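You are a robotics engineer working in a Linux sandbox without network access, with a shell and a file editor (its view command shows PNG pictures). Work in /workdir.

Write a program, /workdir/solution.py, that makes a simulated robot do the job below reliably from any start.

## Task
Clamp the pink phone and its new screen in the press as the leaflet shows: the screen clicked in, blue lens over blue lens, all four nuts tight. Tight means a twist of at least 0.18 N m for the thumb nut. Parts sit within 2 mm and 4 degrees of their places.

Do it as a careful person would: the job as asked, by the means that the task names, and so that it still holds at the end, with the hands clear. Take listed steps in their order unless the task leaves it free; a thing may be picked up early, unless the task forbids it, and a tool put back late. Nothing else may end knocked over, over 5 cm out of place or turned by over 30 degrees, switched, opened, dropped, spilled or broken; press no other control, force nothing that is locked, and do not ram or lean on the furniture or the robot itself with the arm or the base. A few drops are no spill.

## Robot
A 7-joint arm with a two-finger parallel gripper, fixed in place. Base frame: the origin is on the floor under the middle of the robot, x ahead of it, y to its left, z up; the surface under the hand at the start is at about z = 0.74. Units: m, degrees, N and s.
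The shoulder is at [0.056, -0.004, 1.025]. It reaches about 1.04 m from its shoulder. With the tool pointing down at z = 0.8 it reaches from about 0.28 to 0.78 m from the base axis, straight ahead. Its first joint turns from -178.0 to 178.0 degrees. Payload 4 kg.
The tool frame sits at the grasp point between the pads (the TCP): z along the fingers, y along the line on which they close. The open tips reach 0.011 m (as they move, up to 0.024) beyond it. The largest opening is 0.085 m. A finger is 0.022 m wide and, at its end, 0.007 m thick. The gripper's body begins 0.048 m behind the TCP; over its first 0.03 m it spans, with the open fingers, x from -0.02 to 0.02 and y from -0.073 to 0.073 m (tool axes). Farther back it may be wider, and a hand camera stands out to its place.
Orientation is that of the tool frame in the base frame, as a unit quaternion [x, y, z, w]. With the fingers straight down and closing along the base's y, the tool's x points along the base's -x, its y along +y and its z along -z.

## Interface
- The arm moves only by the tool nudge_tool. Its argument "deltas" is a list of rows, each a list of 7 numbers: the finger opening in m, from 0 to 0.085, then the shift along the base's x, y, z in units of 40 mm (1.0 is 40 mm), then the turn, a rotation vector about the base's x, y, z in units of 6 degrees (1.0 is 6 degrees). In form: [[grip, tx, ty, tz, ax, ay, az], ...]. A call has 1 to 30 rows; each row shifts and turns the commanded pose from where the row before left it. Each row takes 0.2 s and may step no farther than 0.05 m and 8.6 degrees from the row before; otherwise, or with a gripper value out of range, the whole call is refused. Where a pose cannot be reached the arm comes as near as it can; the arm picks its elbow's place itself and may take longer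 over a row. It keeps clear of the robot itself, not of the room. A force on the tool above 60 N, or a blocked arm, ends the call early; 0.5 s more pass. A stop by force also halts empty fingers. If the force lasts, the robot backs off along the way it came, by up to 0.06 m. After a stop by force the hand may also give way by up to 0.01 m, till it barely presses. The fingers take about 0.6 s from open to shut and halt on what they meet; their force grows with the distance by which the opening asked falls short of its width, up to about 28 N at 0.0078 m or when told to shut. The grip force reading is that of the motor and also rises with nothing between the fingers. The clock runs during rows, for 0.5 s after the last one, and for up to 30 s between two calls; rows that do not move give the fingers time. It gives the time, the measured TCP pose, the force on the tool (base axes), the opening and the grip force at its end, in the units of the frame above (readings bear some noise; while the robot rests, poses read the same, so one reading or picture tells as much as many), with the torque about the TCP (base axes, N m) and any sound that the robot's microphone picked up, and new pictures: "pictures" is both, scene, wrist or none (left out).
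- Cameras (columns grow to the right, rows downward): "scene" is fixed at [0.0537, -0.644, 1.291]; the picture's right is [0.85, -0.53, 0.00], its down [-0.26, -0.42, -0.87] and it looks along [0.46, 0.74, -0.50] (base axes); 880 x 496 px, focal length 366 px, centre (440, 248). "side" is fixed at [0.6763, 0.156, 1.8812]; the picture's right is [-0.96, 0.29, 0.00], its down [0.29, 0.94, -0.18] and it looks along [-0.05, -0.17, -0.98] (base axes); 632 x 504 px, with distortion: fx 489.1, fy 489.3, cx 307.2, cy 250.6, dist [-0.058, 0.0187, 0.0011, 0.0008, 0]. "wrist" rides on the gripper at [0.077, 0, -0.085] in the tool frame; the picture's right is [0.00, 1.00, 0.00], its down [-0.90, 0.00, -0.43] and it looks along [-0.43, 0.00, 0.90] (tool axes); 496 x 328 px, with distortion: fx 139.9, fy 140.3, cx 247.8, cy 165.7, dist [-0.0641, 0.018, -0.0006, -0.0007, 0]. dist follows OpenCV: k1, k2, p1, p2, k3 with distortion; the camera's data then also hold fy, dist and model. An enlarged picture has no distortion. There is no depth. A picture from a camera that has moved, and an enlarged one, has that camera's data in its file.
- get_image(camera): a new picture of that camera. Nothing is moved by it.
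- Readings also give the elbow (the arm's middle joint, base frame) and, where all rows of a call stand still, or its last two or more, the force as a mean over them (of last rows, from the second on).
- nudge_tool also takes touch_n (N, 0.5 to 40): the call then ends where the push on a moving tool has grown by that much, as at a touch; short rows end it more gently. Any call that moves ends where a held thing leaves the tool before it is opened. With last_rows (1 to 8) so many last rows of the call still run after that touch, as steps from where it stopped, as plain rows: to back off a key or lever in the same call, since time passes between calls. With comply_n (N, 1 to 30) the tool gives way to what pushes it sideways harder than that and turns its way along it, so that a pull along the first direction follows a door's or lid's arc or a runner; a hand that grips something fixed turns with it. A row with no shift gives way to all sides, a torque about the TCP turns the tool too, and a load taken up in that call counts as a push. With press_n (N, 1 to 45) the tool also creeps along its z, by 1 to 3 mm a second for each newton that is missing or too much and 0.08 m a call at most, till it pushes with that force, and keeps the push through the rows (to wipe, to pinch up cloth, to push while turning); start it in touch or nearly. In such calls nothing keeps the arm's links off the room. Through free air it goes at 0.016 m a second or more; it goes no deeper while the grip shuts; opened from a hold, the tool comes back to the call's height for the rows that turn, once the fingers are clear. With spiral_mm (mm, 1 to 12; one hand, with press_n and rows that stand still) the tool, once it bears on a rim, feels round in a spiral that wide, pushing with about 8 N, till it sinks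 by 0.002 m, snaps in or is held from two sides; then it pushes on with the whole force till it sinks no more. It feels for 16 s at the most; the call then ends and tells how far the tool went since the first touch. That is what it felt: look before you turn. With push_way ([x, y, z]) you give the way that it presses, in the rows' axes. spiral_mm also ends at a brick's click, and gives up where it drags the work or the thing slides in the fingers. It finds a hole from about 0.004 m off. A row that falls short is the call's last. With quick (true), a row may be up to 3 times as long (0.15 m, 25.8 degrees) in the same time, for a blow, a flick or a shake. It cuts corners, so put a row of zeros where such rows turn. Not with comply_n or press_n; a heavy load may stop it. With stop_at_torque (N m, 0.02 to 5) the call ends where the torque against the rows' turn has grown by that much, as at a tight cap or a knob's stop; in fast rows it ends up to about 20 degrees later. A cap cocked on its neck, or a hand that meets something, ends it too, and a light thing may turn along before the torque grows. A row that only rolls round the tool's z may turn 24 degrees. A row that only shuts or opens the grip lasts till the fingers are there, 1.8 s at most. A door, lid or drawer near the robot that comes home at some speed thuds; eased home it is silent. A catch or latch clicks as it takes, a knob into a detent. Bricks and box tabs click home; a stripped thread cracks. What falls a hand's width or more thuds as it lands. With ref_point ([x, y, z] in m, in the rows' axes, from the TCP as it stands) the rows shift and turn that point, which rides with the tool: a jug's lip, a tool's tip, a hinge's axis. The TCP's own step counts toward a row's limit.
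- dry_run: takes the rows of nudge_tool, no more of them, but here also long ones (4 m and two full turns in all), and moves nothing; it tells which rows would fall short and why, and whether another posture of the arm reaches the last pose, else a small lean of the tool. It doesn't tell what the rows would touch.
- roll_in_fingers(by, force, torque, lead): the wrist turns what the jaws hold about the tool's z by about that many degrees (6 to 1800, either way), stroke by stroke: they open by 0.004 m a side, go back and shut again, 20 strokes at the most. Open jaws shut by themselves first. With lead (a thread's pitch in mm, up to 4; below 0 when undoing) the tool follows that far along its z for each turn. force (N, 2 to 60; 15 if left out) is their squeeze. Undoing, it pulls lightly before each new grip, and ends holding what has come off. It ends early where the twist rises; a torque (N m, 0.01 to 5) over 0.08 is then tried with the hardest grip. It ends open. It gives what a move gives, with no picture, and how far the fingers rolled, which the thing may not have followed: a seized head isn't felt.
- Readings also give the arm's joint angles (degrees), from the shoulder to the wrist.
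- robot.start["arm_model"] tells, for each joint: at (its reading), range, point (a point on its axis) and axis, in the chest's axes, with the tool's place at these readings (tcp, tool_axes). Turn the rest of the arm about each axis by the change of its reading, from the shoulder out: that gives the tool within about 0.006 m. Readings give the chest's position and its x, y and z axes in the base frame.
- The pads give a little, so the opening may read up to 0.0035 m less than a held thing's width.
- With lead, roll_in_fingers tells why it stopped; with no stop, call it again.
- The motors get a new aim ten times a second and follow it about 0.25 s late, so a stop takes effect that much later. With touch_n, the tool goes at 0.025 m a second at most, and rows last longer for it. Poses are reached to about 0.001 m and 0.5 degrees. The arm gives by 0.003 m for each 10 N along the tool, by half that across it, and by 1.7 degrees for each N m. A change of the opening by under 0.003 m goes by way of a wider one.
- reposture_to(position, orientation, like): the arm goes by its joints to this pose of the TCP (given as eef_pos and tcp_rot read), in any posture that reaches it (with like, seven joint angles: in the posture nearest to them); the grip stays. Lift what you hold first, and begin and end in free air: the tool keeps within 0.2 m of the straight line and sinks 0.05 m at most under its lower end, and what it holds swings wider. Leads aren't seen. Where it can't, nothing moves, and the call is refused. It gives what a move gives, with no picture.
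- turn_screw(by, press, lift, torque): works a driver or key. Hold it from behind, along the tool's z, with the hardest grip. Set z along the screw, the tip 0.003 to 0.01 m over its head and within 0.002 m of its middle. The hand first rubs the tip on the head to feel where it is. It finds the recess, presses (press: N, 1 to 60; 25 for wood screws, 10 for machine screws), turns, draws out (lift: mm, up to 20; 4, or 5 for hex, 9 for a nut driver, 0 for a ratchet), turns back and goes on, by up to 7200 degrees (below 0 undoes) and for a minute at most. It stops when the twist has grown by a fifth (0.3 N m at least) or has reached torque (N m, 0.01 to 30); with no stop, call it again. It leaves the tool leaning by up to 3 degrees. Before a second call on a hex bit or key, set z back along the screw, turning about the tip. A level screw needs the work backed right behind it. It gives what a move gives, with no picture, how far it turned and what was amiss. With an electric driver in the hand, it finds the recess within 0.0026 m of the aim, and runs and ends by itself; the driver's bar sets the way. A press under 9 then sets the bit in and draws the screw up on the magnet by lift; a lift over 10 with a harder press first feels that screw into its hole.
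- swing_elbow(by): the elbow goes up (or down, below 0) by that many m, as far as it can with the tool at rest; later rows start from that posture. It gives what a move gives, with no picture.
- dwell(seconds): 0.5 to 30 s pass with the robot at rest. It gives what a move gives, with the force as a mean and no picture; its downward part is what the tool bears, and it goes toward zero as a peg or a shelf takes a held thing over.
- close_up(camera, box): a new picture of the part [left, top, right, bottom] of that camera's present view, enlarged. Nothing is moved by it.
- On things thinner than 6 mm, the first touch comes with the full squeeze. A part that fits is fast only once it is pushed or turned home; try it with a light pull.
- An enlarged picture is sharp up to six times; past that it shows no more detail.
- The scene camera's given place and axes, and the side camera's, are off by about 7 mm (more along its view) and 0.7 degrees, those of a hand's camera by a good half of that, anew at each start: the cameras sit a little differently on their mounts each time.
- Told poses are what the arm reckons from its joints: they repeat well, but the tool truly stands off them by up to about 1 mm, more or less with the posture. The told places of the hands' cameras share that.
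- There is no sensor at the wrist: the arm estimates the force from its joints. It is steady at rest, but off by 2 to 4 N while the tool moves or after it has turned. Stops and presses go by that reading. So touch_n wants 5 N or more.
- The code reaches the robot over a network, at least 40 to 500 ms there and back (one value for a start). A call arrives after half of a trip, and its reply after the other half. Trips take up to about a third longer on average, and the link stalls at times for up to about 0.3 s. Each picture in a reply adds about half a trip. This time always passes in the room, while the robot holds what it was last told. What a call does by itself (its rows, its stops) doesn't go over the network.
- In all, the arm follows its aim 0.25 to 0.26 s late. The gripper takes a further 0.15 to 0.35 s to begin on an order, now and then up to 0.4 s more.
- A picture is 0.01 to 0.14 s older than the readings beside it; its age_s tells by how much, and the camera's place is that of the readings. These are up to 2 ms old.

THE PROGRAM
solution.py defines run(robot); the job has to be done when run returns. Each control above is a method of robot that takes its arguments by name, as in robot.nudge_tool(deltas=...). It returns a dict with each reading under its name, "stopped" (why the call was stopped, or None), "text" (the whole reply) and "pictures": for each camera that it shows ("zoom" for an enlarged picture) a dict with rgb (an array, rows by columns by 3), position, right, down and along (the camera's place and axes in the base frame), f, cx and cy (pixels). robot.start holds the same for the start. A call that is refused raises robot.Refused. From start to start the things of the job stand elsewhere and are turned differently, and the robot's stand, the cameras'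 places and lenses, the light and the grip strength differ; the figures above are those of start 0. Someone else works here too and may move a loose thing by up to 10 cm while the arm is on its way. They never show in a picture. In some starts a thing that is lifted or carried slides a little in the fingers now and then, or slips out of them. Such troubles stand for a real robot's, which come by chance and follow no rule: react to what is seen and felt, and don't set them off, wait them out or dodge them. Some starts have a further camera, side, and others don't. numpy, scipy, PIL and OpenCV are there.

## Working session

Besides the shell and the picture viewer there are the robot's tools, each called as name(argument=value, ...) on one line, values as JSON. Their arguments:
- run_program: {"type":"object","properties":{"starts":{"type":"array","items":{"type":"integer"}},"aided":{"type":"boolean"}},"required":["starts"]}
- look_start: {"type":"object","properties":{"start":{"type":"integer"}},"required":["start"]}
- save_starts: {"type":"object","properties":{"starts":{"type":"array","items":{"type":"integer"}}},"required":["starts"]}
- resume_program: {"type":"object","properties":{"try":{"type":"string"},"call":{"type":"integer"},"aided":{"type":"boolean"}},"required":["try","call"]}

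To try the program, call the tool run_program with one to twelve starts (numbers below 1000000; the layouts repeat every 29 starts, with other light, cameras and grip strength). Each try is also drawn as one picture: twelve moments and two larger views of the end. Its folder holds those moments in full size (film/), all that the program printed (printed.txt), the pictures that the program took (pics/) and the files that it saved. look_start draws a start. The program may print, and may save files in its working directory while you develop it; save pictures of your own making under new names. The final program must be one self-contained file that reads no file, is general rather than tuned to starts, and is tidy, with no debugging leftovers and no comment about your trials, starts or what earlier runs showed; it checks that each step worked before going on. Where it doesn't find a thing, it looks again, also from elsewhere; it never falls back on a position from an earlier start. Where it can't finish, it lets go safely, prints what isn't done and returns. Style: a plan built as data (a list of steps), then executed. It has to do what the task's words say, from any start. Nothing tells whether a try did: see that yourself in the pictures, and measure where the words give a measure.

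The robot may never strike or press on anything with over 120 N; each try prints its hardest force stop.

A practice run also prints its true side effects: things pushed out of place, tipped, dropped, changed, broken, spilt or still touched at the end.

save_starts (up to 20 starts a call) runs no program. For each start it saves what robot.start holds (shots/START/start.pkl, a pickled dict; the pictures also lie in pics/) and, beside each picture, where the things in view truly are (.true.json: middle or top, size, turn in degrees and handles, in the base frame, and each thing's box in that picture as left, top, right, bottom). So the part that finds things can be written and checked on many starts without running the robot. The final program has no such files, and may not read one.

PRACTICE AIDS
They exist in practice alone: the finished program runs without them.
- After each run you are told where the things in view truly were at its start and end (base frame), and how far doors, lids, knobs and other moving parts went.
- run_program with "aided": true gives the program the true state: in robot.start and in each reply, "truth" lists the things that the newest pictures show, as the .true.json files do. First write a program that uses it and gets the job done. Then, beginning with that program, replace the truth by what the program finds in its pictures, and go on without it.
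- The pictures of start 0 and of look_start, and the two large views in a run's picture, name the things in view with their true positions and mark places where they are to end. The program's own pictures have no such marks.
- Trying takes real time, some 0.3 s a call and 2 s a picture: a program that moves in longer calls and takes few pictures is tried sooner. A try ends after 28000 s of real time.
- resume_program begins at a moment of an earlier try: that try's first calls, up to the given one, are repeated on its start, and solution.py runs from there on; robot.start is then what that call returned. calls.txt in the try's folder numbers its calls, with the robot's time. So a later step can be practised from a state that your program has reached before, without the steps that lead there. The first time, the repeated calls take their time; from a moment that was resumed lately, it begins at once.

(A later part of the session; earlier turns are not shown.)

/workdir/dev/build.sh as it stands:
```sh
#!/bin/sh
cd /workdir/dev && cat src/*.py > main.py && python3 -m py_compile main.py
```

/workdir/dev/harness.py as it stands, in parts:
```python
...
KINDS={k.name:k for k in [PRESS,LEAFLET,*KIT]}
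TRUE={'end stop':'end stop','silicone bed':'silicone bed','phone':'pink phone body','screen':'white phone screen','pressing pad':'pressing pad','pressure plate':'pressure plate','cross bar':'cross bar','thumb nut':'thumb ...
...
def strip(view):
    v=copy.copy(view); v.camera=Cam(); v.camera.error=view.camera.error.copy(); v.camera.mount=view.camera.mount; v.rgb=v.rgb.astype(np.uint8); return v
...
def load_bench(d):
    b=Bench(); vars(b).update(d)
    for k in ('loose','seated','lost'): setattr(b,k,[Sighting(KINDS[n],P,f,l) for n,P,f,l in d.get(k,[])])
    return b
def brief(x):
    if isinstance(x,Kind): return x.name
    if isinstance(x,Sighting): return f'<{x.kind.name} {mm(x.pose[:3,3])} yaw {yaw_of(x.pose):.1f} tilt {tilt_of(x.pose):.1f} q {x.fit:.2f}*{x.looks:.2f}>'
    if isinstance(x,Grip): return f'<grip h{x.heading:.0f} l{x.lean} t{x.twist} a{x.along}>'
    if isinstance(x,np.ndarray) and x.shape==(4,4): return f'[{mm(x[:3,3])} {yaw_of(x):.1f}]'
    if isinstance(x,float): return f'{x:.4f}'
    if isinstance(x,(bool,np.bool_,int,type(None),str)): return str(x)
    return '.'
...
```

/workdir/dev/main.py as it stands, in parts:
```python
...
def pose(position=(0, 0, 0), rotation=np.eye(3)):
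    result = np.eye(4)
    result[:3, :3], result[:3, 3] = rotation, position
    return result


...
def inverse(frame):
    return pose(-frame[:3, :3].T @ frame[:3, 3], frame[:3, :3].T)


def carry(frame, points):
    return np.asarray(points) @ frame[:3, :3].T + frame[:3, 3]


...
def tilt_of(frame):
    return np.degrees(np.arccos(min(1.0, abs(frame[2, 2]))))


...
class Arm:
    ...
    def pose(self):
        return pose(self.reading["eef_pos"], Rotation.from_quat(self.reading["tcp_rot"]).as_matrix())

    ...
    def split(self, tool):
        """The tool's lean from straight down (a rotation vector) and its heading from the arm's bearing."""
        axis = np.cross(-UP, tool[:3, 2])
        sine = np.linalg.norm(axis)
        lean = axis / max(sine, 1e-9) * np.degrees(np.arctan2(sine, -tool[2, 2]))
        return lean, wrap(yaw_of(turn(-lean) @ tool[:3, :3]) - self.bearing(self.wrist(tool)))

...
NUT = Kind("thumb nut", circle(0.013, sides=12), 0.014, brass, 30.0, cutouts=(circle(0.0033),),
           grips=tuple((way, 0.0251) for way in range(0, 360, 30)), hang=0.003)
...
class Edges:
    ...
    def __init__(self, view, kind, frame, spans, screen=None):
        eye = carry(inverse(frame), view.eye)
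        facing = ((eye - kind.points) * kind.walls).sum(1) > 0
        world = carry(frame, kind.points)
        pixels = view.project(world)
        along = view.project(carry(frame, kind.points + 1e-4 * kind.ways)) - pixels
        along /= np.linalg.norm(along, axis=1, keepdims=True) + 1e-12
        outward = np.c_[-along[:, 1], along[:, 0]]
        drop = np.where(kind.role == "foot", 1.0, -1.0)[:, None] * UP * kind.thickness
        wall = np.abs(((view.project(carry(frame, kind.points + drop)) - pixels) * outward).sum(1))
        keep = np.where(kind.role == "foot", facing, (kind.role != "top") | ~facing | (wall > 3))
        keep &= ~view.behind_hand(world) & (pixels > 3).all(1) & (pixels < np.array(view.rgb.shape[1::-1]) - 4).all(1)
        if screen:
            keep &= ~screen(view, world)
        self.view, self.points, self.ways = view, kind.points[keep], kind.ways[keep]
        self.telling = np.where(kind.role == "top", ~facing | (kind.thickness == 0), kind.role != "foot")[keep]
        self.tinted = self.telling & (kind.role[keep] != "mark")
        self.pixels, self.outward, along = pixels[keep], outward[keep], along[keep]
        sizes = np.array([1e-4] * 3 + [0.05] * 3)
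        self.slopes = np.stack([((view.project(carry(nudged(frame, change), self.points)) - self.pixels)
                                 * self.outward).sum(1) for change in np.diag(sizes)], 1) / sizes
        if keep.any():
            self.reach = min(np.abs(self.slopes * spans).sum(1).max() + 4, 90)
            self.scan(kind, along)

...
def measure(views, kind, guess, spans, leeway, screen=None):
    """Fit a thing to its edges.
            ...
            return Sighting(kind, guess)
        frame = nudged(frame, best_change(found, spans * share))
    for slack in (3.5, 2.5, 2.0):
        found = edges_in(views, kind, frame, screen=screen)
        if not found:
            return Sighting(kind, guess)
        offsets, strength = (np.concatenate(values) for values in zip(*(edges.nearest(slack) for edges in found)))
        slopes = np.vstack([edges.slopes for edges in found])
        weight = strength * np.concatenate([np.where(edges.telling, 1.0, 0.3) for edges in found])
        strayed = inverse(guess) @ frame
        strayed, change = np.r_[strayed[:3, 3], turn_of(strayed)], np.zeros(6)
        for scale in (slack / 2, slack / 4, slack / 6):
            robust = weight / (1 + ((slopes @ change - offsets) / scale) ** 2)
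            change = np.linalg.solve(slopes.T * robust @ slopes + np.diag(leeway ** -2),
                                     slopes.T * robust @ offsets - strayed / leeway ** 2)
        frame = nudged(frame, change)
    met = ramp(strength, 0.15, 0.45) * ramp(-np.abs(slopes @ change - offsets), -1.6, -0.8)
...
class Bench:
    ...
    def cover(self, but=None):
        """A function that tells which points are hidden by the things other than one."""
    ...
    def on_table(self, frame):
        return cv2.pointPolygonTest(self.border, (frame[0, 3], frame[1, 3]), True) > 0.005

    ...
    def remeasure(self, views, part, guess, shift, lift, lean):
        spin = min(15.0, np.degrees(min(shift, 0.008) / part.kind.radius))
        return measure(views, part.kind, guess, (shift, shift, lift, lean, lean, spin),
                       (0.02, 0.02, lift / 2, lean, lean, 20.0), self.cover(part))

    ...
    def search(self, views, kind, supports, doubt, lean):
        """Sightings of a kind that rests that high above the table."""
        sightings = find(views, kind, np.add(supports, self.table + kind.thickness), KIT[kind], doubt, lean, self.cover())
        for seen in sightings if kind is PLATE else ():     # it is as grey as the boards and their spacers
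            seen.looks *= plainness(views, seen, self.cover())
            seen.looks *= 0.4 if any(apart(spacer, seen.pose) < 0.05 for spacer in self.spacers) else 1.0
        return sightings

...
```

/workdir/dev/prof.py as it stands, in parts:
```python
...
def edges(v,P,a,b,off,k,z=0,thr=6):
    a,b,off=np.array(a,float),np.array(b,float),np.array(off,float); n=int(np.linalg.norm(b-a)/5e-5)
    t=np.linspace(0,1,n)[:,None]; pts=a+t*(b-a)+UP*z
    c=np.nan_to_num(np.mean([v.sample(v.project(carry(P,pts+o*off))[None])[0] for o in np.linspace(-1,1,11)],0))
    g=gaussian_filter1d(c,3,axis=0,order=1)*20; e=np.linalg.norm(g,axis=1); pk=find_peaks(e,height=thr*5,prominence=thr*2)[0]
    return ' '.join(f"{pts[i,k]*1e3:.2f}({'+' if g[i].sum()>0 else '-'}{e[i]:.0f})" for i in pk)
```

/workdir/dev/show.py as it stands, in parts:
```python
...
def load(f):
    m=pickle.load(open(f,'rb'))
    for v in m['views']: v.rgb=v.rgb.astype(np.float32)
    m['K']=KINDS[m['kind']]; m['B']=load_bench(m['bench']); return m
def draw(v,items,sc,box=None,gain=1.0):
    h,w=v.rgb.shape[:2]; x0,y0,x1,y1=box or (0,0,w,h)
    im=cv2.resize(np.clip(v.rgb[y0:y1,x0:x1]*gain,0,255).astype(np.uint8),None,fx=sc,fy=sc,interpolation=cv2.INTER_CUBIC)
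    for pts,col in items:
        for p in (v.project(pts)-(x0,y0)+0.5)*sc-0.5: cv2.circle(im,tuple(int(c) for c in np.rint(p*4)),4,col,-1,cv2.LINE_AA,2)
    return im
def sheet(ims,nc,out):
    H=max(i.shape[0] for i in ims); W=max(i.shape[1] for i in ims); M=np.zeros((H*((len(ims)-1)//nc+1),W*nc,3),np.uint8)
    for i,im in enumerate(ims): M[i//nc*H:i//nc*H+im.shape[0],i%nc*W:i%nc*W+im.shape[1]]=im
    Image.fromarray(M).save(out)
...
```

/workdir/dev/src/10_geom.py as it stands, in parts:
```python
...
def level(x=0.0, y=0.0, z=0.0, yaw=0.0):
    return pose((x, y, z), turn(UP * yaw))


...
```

```bash
cd /workdir/dev; cat > t_hand.py <<'E'
import sys,glob,re,pickle,os
from harness import *
import main
from multiprocessing import Pool
cv2.setNumThreads(1)
def jobs():
    J=[]
    for f in sorted(glob.glob('/workdir/runs/02[123]_start*/trace.txt')):
        d=f[:-9]; n=0; L=open(f).read().split('\n')
        for i,l in enumerate(L):
            if l.startswith(' < pick True'): n=0
            m=re.match(r'   (m\d+) look_in_hand (silicone bed|phone|screen|pressing pad|pressure plate|cross bar|end stop|thumb nut) .*true-seen',l)
            if m:
                p=re.match(r'   (m\d+) look_in_hand press ',L[i+2])
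                if n==2 and p: J.append((d+m[1]+'.pkl',m[2],d+p[1]+'.pkl'))
                n+=1
    return J
def err(m,K,P,press):
    ts=[t for t in (m['truth'] if isinstance(m['truth'],list) else m['truth']['things']) if t['name']==TRUE[K.name]]
    c=carry(P,[0,K.outline[:,1].max()/2+K.outline[:,1].min()/2,-K.thickness/2]); t=min(ts,key=lambda t:np.linalg.norm(t['centre']-c))
    tool=m['views'][0].tool; e=(t['centre']-c-(np.r_[np.round(press[:2,3],2),0.754]-press[:3,3]))*1e3
    return [e@tool[:3,0],e@tool[:3,1],e[2],t['tilt'],tilt_of(P)]
def one(j):
    m=pickle.load(open(j[0],'rb')); v=m['views'][0]; v.rgb=v.rgb.astype(np.float32); K=KINDS[m['kind']]; B=load_bench(m['bench']); press=pickle.load(open(j[2],'rb'))['pose']
    B.loose=[p for p in B.loose if not (p.kind is K and np.linalg.norm(p.pose[:3,3]-m['guess'][:3,3])<0.02)]
    across=np.abs((inverse(v.tool)@m['guess'])[1,:2]) if K is not NUT else np.zeros(2)
    out=[]
    for sp,lw in [(np.r_[0.003-0.002*across,0.0005,0.3,0.3,1.0],None),(np.r_[0.004-0.003*across,0.002,0.5+2*across,1.0],np.r_[0.002-0.001*across,0.0007,0.25+0.5*across,0.5])]:
        s=measure([v],K,m['guess'],sp,sp/2 if lw is None else lw,B.cover()); out.append(err(m,K,s.pose,press)+[s.outline])
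    return j,np.array(out)
if __name__=='__main__':
    with Pool(2) as P: R=P.map(one,jobs())
    pickle.dump(R,open('/tmp/hand.pkl','wb'))
    for k in sorted({j[1] for j,_ in R}):
        A=np.array([o for j,o in R if j[1]==k and o[:,5].max()>0.6 and np.abs(o[1,:2]).max()<5])
        print(f'{k[:10]:10s} n={len(A)}',' | '.join(f"x {A[:,i,0].mean():+.2f}±{A[:,i,0].std():.2f} mx{np.abs(A[:,i,0]).max():.1f} y {A[:,i,1].mean():+.2f}±{A[:,i,1].std():.2f} z {A[:,i,2].mean():+.1f}±{A[:,i,2].std():.1f}" for i in range(A.shape[1])))
E
python t_hand.py; cp main.py /tmp/main_keep.py; python - <<'E'
s=open('/workdir/dev/main.py').read()
s=s.replace("""        self.tinted = self""","""        self.weight = np.where(self.telling, 1.0, np.where((kind.role == "foot") & (wall < 6), 2.0, 0.3)[keep])
        self.tinted = self""").replace("np.where(edges.telling, 1.0, 0.3) for edges","edges.weight for edges")
open('/workdir/dev/main.py','w').write(s)
E
echo; python t_hand.py; ./build.sh; python show.py /tmp/p.png 1.5 2 ../runs/023_start5/m051.pkl ../runs/023_start5/m059.pkl
```

```text
cross bar  n=28 x -0.22±0.55 mx1.4 y -0.33±0.31 z -0.1±0.5 | x -0.36±0.53 mx1.4 y -0.33±0.30 z -0.4±0.5
end stop   n=40 x +0.47±0.38 mx1.3 y -0.30±0.35 z +0.6±0.4 | x +0.41±0.38 mx1.2 y -0.30±0.35 z +0.5±0.4
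phone      n=20 x -0.23±0.33 mx1.0 y +0.19±0.32 z -0.3±0.3 | x -0.25±0.33 mx1.0 y +0.19±0.31 z -0.4±0.3
pressing p n=20 x +0.68±0.64 mx2.1 y -0.06±0.37 z +0.4±0.5 | x +0.39±0.40 mx1.0 y -0.04±0.37 z +0.3±0.4
pressure p n=22 x +0.85±0.51 mx1.9 y -0.19±0.31 z +0.3±0.5 | x +0.87±0.49 mx1.9 y -0.18±0.30 z +0.4±0.3
screen     n=19 x +0.16±0.36 mx0.7 y -0.08±0.41 z +0.2±0.4 | x +0.14±0.35 mx0.7 y -0.07±0.41 z +0.2±0.5
silicone b n=20 x +0.64±0.58 mx2.0 y -0.06±0.33 z +0.3±0.4 | x +0.44±0.40 mx0.9 y -0.06±0.31 z +0.2±0.3
thumb nut  n=56 x -0.47±0.54 mx1.5 y -0.28±0.37 z -0.7±0.6 | x -0.43±0.45 mx1.3 y -0.28±0.36 z -0.7±0.5

cross bar  n=28 x -0.26±0.56 mx1.4 y -0.33±0.31 z -0.2±0.5 | x -0.39±0.52 mx1.4 y -0.33±0.30 z -0.4±0.4
end stop   n=40 x +0.47±0.38 mx1.3 y -0.30±0.35 z +0.6±0.4 | x +0.41±0.38 mx1.2 y -0.30±0.35 z +0.5±0.4
phone      n=20 x -0.17±0.33 mx0.9 y +0.19±0.32 z -0.3±0.3 | x -0.18±0.32 mx0.9 y +0.19±0.31 z -0.4±0.3
pressing p n=20 x +0.40±0.40 mx1.1 y -0.07±0.37 z +0.4±0.5 | x +0.35±0.42 mx1.1 y -0.06±0.36 z +0.3±0.4
pressure p n=22 x +0.85±0.47 mx1.9 y -0.21±0.30 z +0.3±0.5 | x +0.87±0.49 mx2.0 y -0.20±0.30 z +0.4±0.3
screen     n=19 x +0.04±0.34 mx0.7 y -0.08±0.42 z +0.2±0.4 | x +0.02±0.34 mx0.7 y -0.07±0.42 z +0.1±0.5
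silicone b n=20 x +0.44±0.38 mx0.9 y -0.07±0.33 z +0.3±0.3 | x +0.40±0.38 mx0.9 y -0.07±0.31 z +0.2±0.3
thumb nut  n=56 x -0.47±0.54 mx1.5 y -0.27±0.37 z -0.7±0.6 | x -0.43±0.46 mx1.3 y -0.28±0.36 z -0.7±0.5
```

View /tmp/p.png

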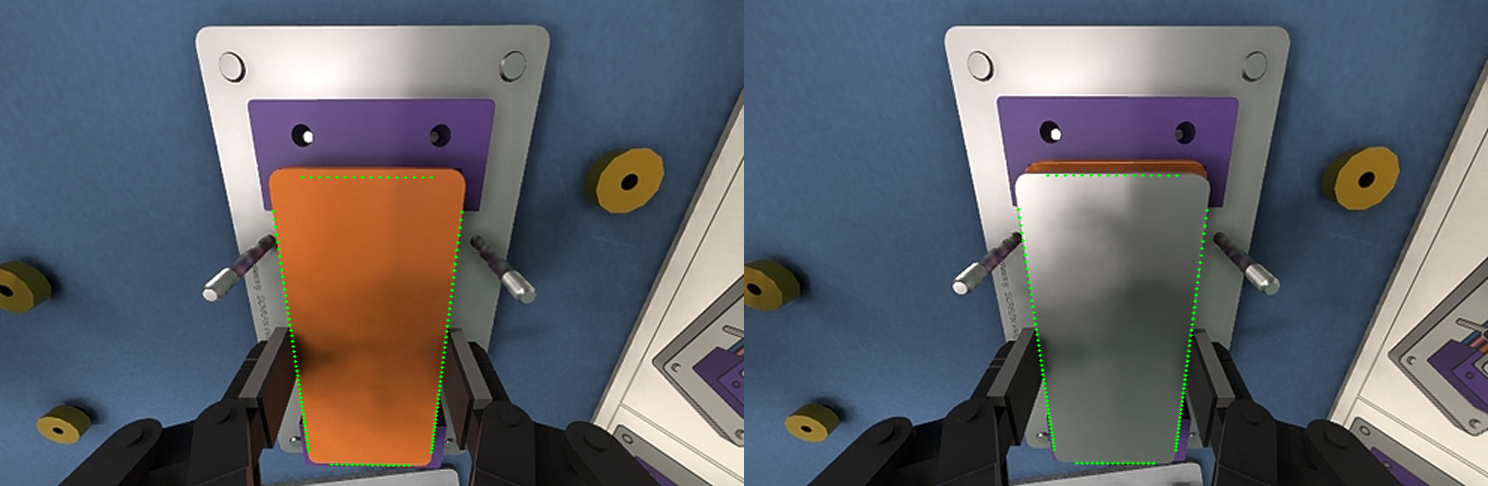

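```bash
cd /workdir/runs; cat > ../dev/t_slip.py <<'E'
import re,glob,sys
for f in sorted(sum((glob.glob(f'/workdir/runs/{r}_start*/trace.txt') for r in sys.argv[1:]),[])):
    L=open(f).read().split('\n'); t0=None; n=0; last=None
    for i,l in enumerate(L):
        if l.startswith(' > pick'): what=l[9:60]; t0=None; picked=False
        m=re.search(r'^(\d+) nudge delta=(\d+).* t=([\d.]+) p=(\S+) .*w=([\d.]+)',l)
        if m: last=m; n+=1
        if l.startswith(' < pick True'): t0=float(last[3]); n=0; picked=True
        if l.startswith('!!') and ('fingers' in l or 'left the tool' in l):
            after=next((x.strip() for x in L[i:i+80] if x.startswith('     <'+what[:6])),'')
            print(f.split('/')[3],what[:42],'|',l.split(':',1)[1][-42:],'|',f'{n} calls {float(last[3])-t0:.1f}s after' if t0 else 'in pick',last[4],'w',last[5],'|',after[-55:])
E
python ../dev/t_slip.py 019 020 021 022 023 | cut -c1-250
```

```text
021_start0 silicone bed [477.8 146.2 756.2] yaw 106.1 | he commanded pose is now the measured one) | 2 calls 7.5s after [0.6402,-0.0289,0.8552] w 0.0497 |  bed [645.9 -29.7 779.4] yaw 91.6 tilt 1.7 q 0.95*1.00>
021_start0 silicone bed [645.9 -29.7 779.4] yaw 91.6  |  the silicone bed is not in the fingers | in pick [0.6465,-0.0289,0.7924] w 0.0505 | bed [649.1 -21.1 781.1] yaw 92.5 tilt 12.1 q 0.94*1.00>
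021_start0 silicone bed [639.2 -26.8 783. ] yaw 91.0  |  the silicone bed is not in the fingers | in pick [0.6403,-0.0297,0.7953] w 0.0505 |  bed [637.9 -28.3 767.8] yaw 91.7 tilt 5.5 q 1.00*1.00>
021_start0 pressure plate [459.  151.7 758.2] yaw 106 |  the pressure plate is not in the fingers | in pick [0.4628,0.1488,0.772] w 0.05 | ate [465.  130.4 746.9] yaw 106.1 tilt 0.0 q 0.85*1.00>
021_start0 pressure plate [463.6 149.9 764.3] yaw 106 |  the pressure plate is not in the fingers | in pick [0.4623,0.1541,0.7768] w 0.05 | ate [658.6 193.1 758.9] yaw 106.2 tilt 0.0 q 0.94*1.00>
021_start0 thumb nut [760.   89.4 752.9] yaw 20.3 til | he commanded pose is now the measured one) | 1 calls 1.1s after [0.7603,0.0889,0.8094] w 0.0159 |  nut [762.7  90.4 753.4] yaw 21.2 tilt 0.0 q 0.88*1.00>
021_start1 end stop [638.2 552.5 763.5] yaw 41.7 tilt |  the end stop is not in the fingers | in pick [0.6327,0.5485,0.7698] w 0.0108 | stop [713.1 569.3 763.7] yaw 41.6 tilt 0.0 q 1.00*1.00>
021_start1 pressure plate [629.8 -65.3 758. ] yaw 90. | te does not lie in the fingers as expected | 5 calls 10.1s after [0.6391,0.1702,0.8457] w 0.0591 | late [445.  170.2 748.2] yaw 90.1 tilt 0.0 q 1.00*1.00>
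021_start4 pressure plate [629.8 -11.4 759.8] yaw 92. | te does not lie in the fingers as expected | 5 calls 9.1s after [0.6411,0.2207,0.8464] w 0.0592 | late [461.3 320.9 748.8] yaw 89.8 tilt 0.0 q 1.00*1.00>
021_start5 pressure plate [ 584.8 -127.9  758.7] yaw  | te does not lie in the fingers as expected | 5 calls 10.4s after [0.6397,0.1198,0.8462] w 0.0587 | late [399.  245.7 748.4] yaw 89.9 tilt 0.0 q 1.00*1.00>
022_start13 end stop [ 610.  -340.   764.4] yaw -86.9  | he commanded pose is now the measured one) | 2 calls 3.9s after [0.6372,-0.0396,0.8517] w 0.0108 | top [881.4 454.  764.3] yaw 104.6 tilt 0.0 q 1.00*1.00>
022_start13 pressure plate [447.  280.4 766.1] yaw 117 |  the pressure plate is not in the fingers | in pick [0.4455,0.2841,0.7794] w 0.05 | e [ 630.8 -171.1  759.3] yaw 91.0 tilt 0.0 q 0.94*1.00>
022_start13 pressure plate [446.  284.3 766.4] yaw 117 |  the pressure plate is not in the fingers | in pick [0.4444,0.2842,0.7791] w 0.0503 | ate [621.9 376.3 759.3] yaw 117.7 tilt 0.0 q 0.65*1.00>
022_start13 pressure plate [ 529.7 -183.7  764.5] yaw  |  the pressure plate is not in the fingers | in pick [0.5304,-0.1833,0.7784] w 0.0503 | 
022_start2 pressure plate [460.  430.5 758.5] yaw 89. |  the pressure plate is not in the fingers | in pick [0.4633,0.4253,0.7711] w 0.0504 | late [463.1 430.7 758. ] yaw 89.7 tilt 0.0 q 0.88*1.00>
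022_start2 pressure plate [457.1 435.3 747.7] yaw 89. |  the pressure plate is not in the fingers | in pick [0.4595,0.4361,0.7676] w 0.0512 | 
022_start7 pressure plate [467.9 -75.2 746.6] yaw 88. |  the pressure plate is not in the fingers | in pick [0.471,-0.0732,0.7655] w 0.0504 | late [693.4 407.1 747.5] yaw 86.9 tilt 0.0 q 0.96*1.00>
022_start8 end stop [ 708.  -264.4  764. ] yaw 45.8 t |  the end stop is not in the fingers | in pick [0.7073,-0.2647,0.7699] w 0.0108 | p [ 613.9 -252.2  763.9] yaw 72.9 tilt 0.0 q 1.00*1.00>
022_start8 screen [430.  260.  742.7] yaw -83.3 tilt  |  the screen is not in the fingers | in pick [0.4329,0.2602,0.763] w 0.0476 | een [437.6 260.5 742.6] yaw -83.7 tilt 0.0 q 0.97*0.98>
022_start8 screen [437.6 260.5 742.6] yaw -83.7 tilt  |  the screen is not in the fingers | in pick [0.4397,0.2618,0.7634] w 0.0476 | een [443.5 262.  743. ] yaw -83.8 tilt 0.0 q 0.94*0.88>
022_start8 screen [443.5 262.  743. ] yaw -83.8 tilt  |  the screen is not in the fingers | in pick [0.4451,0.2623,0.7634] w 0.0476 | een [447.9 262.9 742.7] yaw -83.3 tilt 0.0 q 0.94*1.00>
022_start8 screen [447.9 262.9 742.7] yaw -83.3 tilt  | he commanded pose is now the measured one) | 6 calls 7.4s after [0.6408,0.172,0.8462] w 0.0491 | een [638.3 170.1 775.1] yaw -90.8 tilt 3.1 q 0.87*1.00>
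023_start5 pressure plate [ 584.9 -127.9  758.4] yaw  | sure plate has slid too far in the fingers | 26 calls 56.7s after [0.6385,0.1194,0.8041] w 0.0587 | ate [398.3 243.8 748.1] yaw -90.9 tilt 0.0 q 1.00*1.00>
023_start5 pressure plate [398.3 243.8 748.1] yaw -90 | sure plate has slid too far in the fingers | 27 calls 44.4s after [0.6405,0.1205,0.8062] w 0.0587 | late [531.  357.1 797. ] yaw 93.7 tilt 1.0 q 0.97*0.40>
023_start5 pressure plate [514.6 373.9 768.8] yaw 94. |  the pressure plate is not in the fingers | in pick [0.5087,0.3741,0.7783] w 0.0503 | ate [509.9 369.  766.1] yaw 93.4 tilt 11.6 q 0.81*1.00>
023_start5 pressure plate [522.5 374.9 763.6] yaw 94. |  the pressure plate is not in the fingers | in pick [0.5308,0.3719,0.7783] w 0.0507 | ate [516.3 369.4 770.9] yaw 94.6 tilt 28.5 q 0.72*1.00>
023_start5 pressure plate [516.8 373.4 763.9] yaw 94. |  the pressure plate is not in the fingers | in pick [0.5246,0.3729,0.7783] w 0.0507 | late [385.  409.9 748.1] yaw 90.0 tilt 0.0 q 1.00*1.00>
023_start5 pressure plate [385.  409.9 748.1] yaw 90. | sure plate has slid too far in the fingers | 19 calls 38.4s after [0.6398,0.1216,0.8057] w 0.0587 | 
023_start6 thumb nut [412.9 137.6 756.5] yaw 22.2 til |  the thumb nut is not in the fingers | in pick [0.4128,0.1373,0.7677] w 0.0161 |  nut [533.8  63.7 754.3] yaw -0.0 tilt 0.0 q 1.00*1.00>
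```

```bash
cd /workdir/runs; awk '/^!! lay on the plate/{n++} n==2' 023_start5/trace.txt | grep -vE "^[0-9]+ close" | sed -E 's/ j=\[[^]]*\]//; s/ t=[0-9.]+//' | grep -vE "^     <(thumb|cross)" | cut -c1-150 | head -16; cd ../dev; python - <<'E'
from show import *
ims=[]
for k in (2,3):
    d=pickle.load(open(f'/workdir/runs/023_start5/stock{k}.pkl','rb')); b=load_bench(d['bench'])
    p=[p for p in b.loose if p.kind is PLATE][0]; print(brief(p))
    P=level(0.385,0.41,0.748,90)
    for v in d['views'][2:]:
        v.rgb=v.rgb.astype(np.float32); ims.append(draw(v,[(carry(P,PLATE.points[::4]),(0,255,0))],0.6))
    print(brief(b.remeasure(d['views'],p,P,0.006,0.002,0.3)),b.on_table(P))
sheet(ims,3,'/tmp/p.png')
E
```

```text
!! lay on the plate: the pressure plate has slid too far in the fingers
 > recover
394 nudge delta=1 p=[0.6405,0.1205,0.8065] F=[-0.1,-0.1,-1.5] w=0.0587  
 > put_aside
395 nudge delta=3 p=[0.6404,0.1204,0.8557] F=[0.3,-0.6,-1.3] w=0.0587  
396 nudge delta=12 p=[0.385,0.4121,0.8556] F=[0.3,-0.6,-3.0] w=0.0587  
397 nudge delta=4 p=[0.3846,0.4125,0.7873] F=[0.3,0.2,-2.5] w=0.0587  
398 nudge delta=1 p=[0.385,0.4122,0.7877] F=[0.5,0.1,-2.8] w=0.0587  
399 nudge delta=15 touch=6 p=[0.3852,0.4123,0.7629] F=[0.0,-1.4,1.4] w=0.0587 row 15: TOUCH 
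400 nudge delta=3 touch=6 p=[0.3851,0.4121,0.7627] F=[-0.8,-0.3,0.5] w=0.0587 row 3: TOUCH 
 > let_go
401 nudge delta=3 p=[0.3853,0.4122,0.7626] F=[-0.6,0.2,0.5] w=0.0695  
402 nudge delta=4 p=[0.3852,0.4117,0.7983] F=[-1.5,-0.2,0.1] w=0.0695  
 > let_go
403 nudge delta=3 p=[0.3852,0.4118,0.7981] F=[-1.4,-0.4,0.0] w=0.0804  
404 nudge delta=4 p=[0.3851,0.4122,0.8335] F=[-0.8,2.5,-0.8] w=0.0804  
<pressure plate [385.  410.  748.3] yaw -89.9 tilt 0.0 q 1.00*1.00>
<pressure plate [384.5 410.3 748. ] yaw 89.9 tilt 0.0 q 0.00*0.00> False
<pressure plate [511.1 374.1 765.6] yaw 94.1 tilt 11.6 q 0.97*0.40>
<pressure plate [384.9 410.  748. ] yaw 90.0 tilt 0.0 q 1.00*0.11> True
```

View /tmp/p.png

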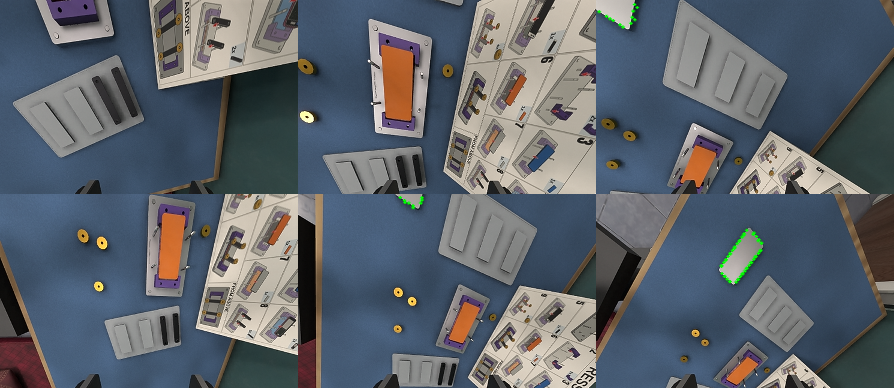

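```bash
cd /workdir; ls; ls dev dev/src; wc -l dev/src/*; cat dev/src/00_head.py dev/src/10_geom.py dev/src/20_arm.py
```

```text
dev
pics
runs
shots
solution.py
start0
dev:
__pycache__
build.sh
cal0.npy
cal0.py
cal1.npy
cal1.py
dev_solution.py
edit.py
harness.py
lib0.py
main.py
mont.py
prof.py
show.py
src
src_v1
t_case.py
t_col.py
t_find.py
t_hand.py
t_ins.py
t_plate.py
t_reach.py
t_slip.py
t_stock.py
truth.py
tw.py
vis0.py

dev/src:
00_head.py
10_geom.py
20_arm.py
30_cam.py
40_kinds.py
50_fit.py
60_bench.py
65_grip.py
70_work.py
75_build.py
80_plan.py
   15 dev/src/00_head.py
   70 dev/src/10_geom.py
  158 dev/src/20_arm.py
   80 dev/src/30_cam.py
  151 dev/src/40_kinds.py
  291 dev/src/50_fit.py
  155 dev/src/60_bench.py
   44 dev/src/65_grip.py
  237 dev/src/70_work.py
  180 dev/src/75_build.py
   50 dev/src/80_plan.py
 1431 total
"""Clamp a phone and its new screen in the screen press, in the order of the leaflet.

The hand camera surveys the table and is calibrated on the press. Each part is then measured by its
edges before it is gripped, again in the fingers together with the press, and once more after it has
been let go. Lengths are in m, angles in degrees; poses are 4 x 4 matrices.
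"""
from dataclasses import dataclass
from itertools import cycle, product

import cv2
import numpy as np
from scipy.ndimage import gaussian_filter1d, maximum_filter1d
from scipy.optimize import least_squares
from scipy.spatial.transform import Rotation


# ---------------------------------------------------------------- poses

UP = np.array([0.0, 0.0, 1.0])


class Trouble(Exception):
    """A step did not work out."""


def turn(vector):
    return Rotation.from_rotvec(vector, degrees=True).as_matrix()


def turn_of(matrix):
    return Rotation.from_matrix(matrix[:3, :3]).as_rotvec(degrees=True)


def pose(position=(0, 0, 0), rotation=np.eye(3)):
    result = np.eye(4)
    result[:3, :3], result[:3, 3] = rotation, position
    return result


def level(x=0.0, y=0.0, z=0.0, yaw=0.0):
    return pose((x, y, z), turn(UP * yaw))


def shifted(frame, by):
    return pose(frame[:3, 3] + by, frame[:3, :3])


def inverse(frame):
    return pose(-frame[:3, :3].T @ frame[:3, 3], frame[:3, :3].T)


def carry(frame, points):
    return np.asarray(points) @ frame[:3, :3].T + frame[:3, 3]


def yaw_of(frame):
    return np.degrees(np.arctan2(frame[1, 0], frame[0, 0]))


def tilt_of(frame):
    return np.degrees(np.arccos(min(1.0, abs(frame[2, 2]))))


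def wrap(angle, period=360.0):
    return (angle + period / 2) % period - period / 2


def gap(frame, other):
    """Shift and rotation vector, in base axes, that take one pose to the other."""
    return other[:3, 3] - frame[:3, 3], turn_of(other[:3, :3] @ frame[:3, :3].T)


def apart(frame, other):
    """The distance between two poses, seen from above."""
    return np.linalg.norm(frame[:2, 3] - other[:2, 3])


def between(frame, other, share):
    shift, rotation = gap(frame, other)
    return pose(frame[:3, 3] + share * shift, turn(share * rotation) @ frame[:3, :3])


def ramp(value, low, high):
    return np.clip((value - low) / (high - low), 0.0, 1.0)


# ---------------------------------------------------------------- the arm

FINGERS_DOWN = pose(rotation=np.diag([1.0, -1.0, -1.0]))    # with the camera on the +x side
WIDEST = 0.085
ROLL_LIMIT = 150.0      # keeps the last joint off its end


def tip_reach(opening):
    """How far the finger tips stand beyond the TCP; they swing on links as they close."""
    link = 0.05715
    return 0.0241 - link + np.sqrt(link ** 2 - (opening / 2 - 0.0055) ** 2)


def hand_boxes(opening):
    """The hand as boxes (lowest corner, highest corner) in the tool frame, the fingers' first."""
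    tip, inner = tip_reach(opening), opening / 2
    boxes = []
    for half, near, far, back, front in ((0.011, inner, inner + 0.008, tip - 0.02, tip),
                                         (0.012, inner, inner + 0.015, tip - 0.045, tip - 0.02),
                                         (0.020, inner / 2, inner + 0.032, -0.08, tip - 0.042)):
        boxes += [((-half, near, back), (half, far, front)), ((-half, -far, back), (half, -near, front))]
    boxes += [((-0.020, -0.066, -0.10), (0.020, 0.066, -0.048)),     # palm and knuckles
              ((-0.045, -0.047, -0.31), (0.045, 0.047, -0.065)),     # wrist
              ((0.030, -0.047, -0.18), (0.100, 0.047, -0.065))]      # camera
    return np.array(boxes)


class Arm:
    """Moves the tool by rows and keeps track of the commanded pose."""

    def __init__(self, robot):
        self.robot = robot
        self.reading = robot.start
        self.aim = self.pose
        self.grip = WIDEST
        self.heard = ""
        model = robot.start["arm_model"]
        joints = np.array(model["point"]) @ np.array(robot.start["chest axes"]) + robot.start["chest position"]
        self.shoulder = np.array([*joints[0][:2], joints[1][2]])
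        self.hand_length = np.linalg.norm(np.subtract(model["tcp"], model["point"][5]))
        self.reach = np.linalg.norm(joints[3] - joints[1]) + np.linalg.norm(joints[5] - joints[3]) - 0.018

    @property
    def pose(self):
        return pose(self.reading["eef_pos"], Rotation.from_quat(self.reading["tcp_rot"]).as_matrix())

    @property
    def opening(self):
        return self.reading["grip_width"]

    def wrist(self, tool):
        return tool[:3, 3] - self.hand_length * tool[:3, 2]

    def bearing(self, point):
        return np.degrees(np.arctan2(point[1] - self.shoulder[1], point[0] - self.shoulder[0]))

    def split(self, tool):
        """The tool's lean from straight down (a rotation vector) and its heading from the arm's bearing."""
        axis = np.cross(-UP, tool[:3, 2])
        sine = np.linalg.norm(axis)
        lean = axis / max(sine, 1e-9) * np.degrees(np.arctan2(sine, -tool[2, 2]))
        return lean, wrap(yaw_of(turn(-lean) @ tool[:3, :3]) - self.bearing(self.wrist(tool)))

    def can_reach(self, tool):
        span = self.wrist(tool) - self.shoulder
        return (np.linalg.norm(span) < self.reach and np.linalg.norm(span[:2]) > 0.25
                and abs(self.split(tool)[1]) < ROLL_LIMIT)

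    def command(self, name, **arguments):
        """Any call after which the commanded pose is to be taken as the measured one."""
        self.reading = getattr(self.robot, name)(**arguments)
        self.aim = self.pose
        self.heard += str(self.reading.get("heard", ""))
        return self.reading

    def follow(self, poses, **options):
        """Go through the poses, one row each. Returns why the arm stopped short, or None."""
        for first in range(0, len(poses), 30):
            path = [self.aim, *poses[first:first + 30]]
            rows = [[self.grip, *(shift / 0.04).tolist(), *(rotation / 6).tolist()]
                    for shift, rotation in map(gap, path, path[1:])]
            self.reading = self.robot.nudge_tool(deltas=rows, **options)
            self.aim, stopped = path[-1], self.reading["stopped"]
            self.heard += str(self.reading.get("heard", ""))
            if stopped and "on the row's line" in stopped:
                self.aim = min((between(start, end, share) for start, end in zip(path, path[1:])
                                for share in np.linspace(0, 1, 11)),
                               key=lambda frame: np.linalg.norm(gap(frame, self.pose)[0]))
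                return stopped
            if stopped or any(key.startswith("out of reach") for key in self.reading):
                self.aim = self.pose
                return stopped or "out of reach"
        return None

    def line(self, target, step=0.02, **options):
        shift, rotation = gap(self.aim, target)
        count = max(1, int(np.ceil(max(np.linalg.norm(shift) / step, np.linalg.norm(rotation) / 5))))
        return self.follow([between(self.aim, target, (row + 1) / count) for row in range(count)], **options)

    def rest(self, rows=2, **options):
        return self.follow([self.aim] * rows, **options)

    def lift(self, by, step=0.01):
        return self.line(shifted(self.aim, UP * by), step)

    def lower(self, height, step=0.001, touch_n=6):
        """Go straight down to that height or till the tool bears, going on after a graze; True if it bears."""
        for _ in range(8):
            before = self.pose[2, 3]
            if not self.line(shifted(self.aim, UP * (height - self.aim[2, 3])), step, touch_n=touch_n):
                return False
            if before - self.pose[2, 3] < 0.0006:
                break
        return True

    def trim(self):
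        """In free air, take up half of the difference between the measured and the commanded pose."""
        self.aim = between(self.aim, self.pose, 0.5)

    def settle(self, target, radius, within=0.0004):
        """Come so near the target that no point within the radius is off by more; the joints stick a little."""
        stopped = self.line(target, 0.005, touch_n=10)
        for attempt in range(12):
            shift, rotation = gap(self.pose, target)
            off = max(np.linalg.norm(shift[:2]) + radius * abs(np.radians(rotation[2])), abs(shift[2]) * 0.7)
            if stopped or off < within * (1 + attempt / 10):
                break
            self.trim()
            stopped = self.line(target)
        return stopped

        self.grip = float(np.clip(opening, 0.0, WIDEST))
        self.rest(3)

    def sweep_path(self, stations, step=0.04):
        """Poses through the stations with the wrist on straight lines, the hand rolling the way its joint allows."""
        poses, roll = [], self.reading["joint angles"][6]
        for start, target in zip(stations, stations[1:]):
            (lean0, heading0), (lean1, heading1) = self.split(start), self.split(target)
            heading0 = roll + wrap(heading0 - roll)
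            roll = heading0 + wrap(heading1 - heading0) if np.allclose(start[:3, :3], target[:3, :3]) else heading1
            wrist0, wrist1 = self.wrist(start), self.wrist(target)
            yaw0, yaw1 = heading0 + self.bearing(wrist0), roll + self.bearing(wrist1)
            tipping = np.linalg.norm(lean1 - lean0)
            size = max(np.linalg.norm(wrist1 - wrist0) + self.hand_length * np.radians(tipping),
                       (abs(yaw1 - yaw0) + tipping) * 0.005)
            count = max(1, int(np.ceil(size / step)))
            for part in (np.arange(count) + 0.5) / count:
                rotation = turn(lean0 + part * (lean1 - lean0)) @ turn(UP * (yaw0 + part * (yaw1 - yaw0)))
                rotation = rotation @ FINGERS_DOWN[:3, :3]
                poses.append(pose(wrist0 + part * (wrist1 - wrist0) + self.hand_length * rotation[:, 2], rotation))
            poses.append(target)
        return poses

    def sweep(self, target):
        return self.follow(self.sweep_path([self.aim, target]))
```

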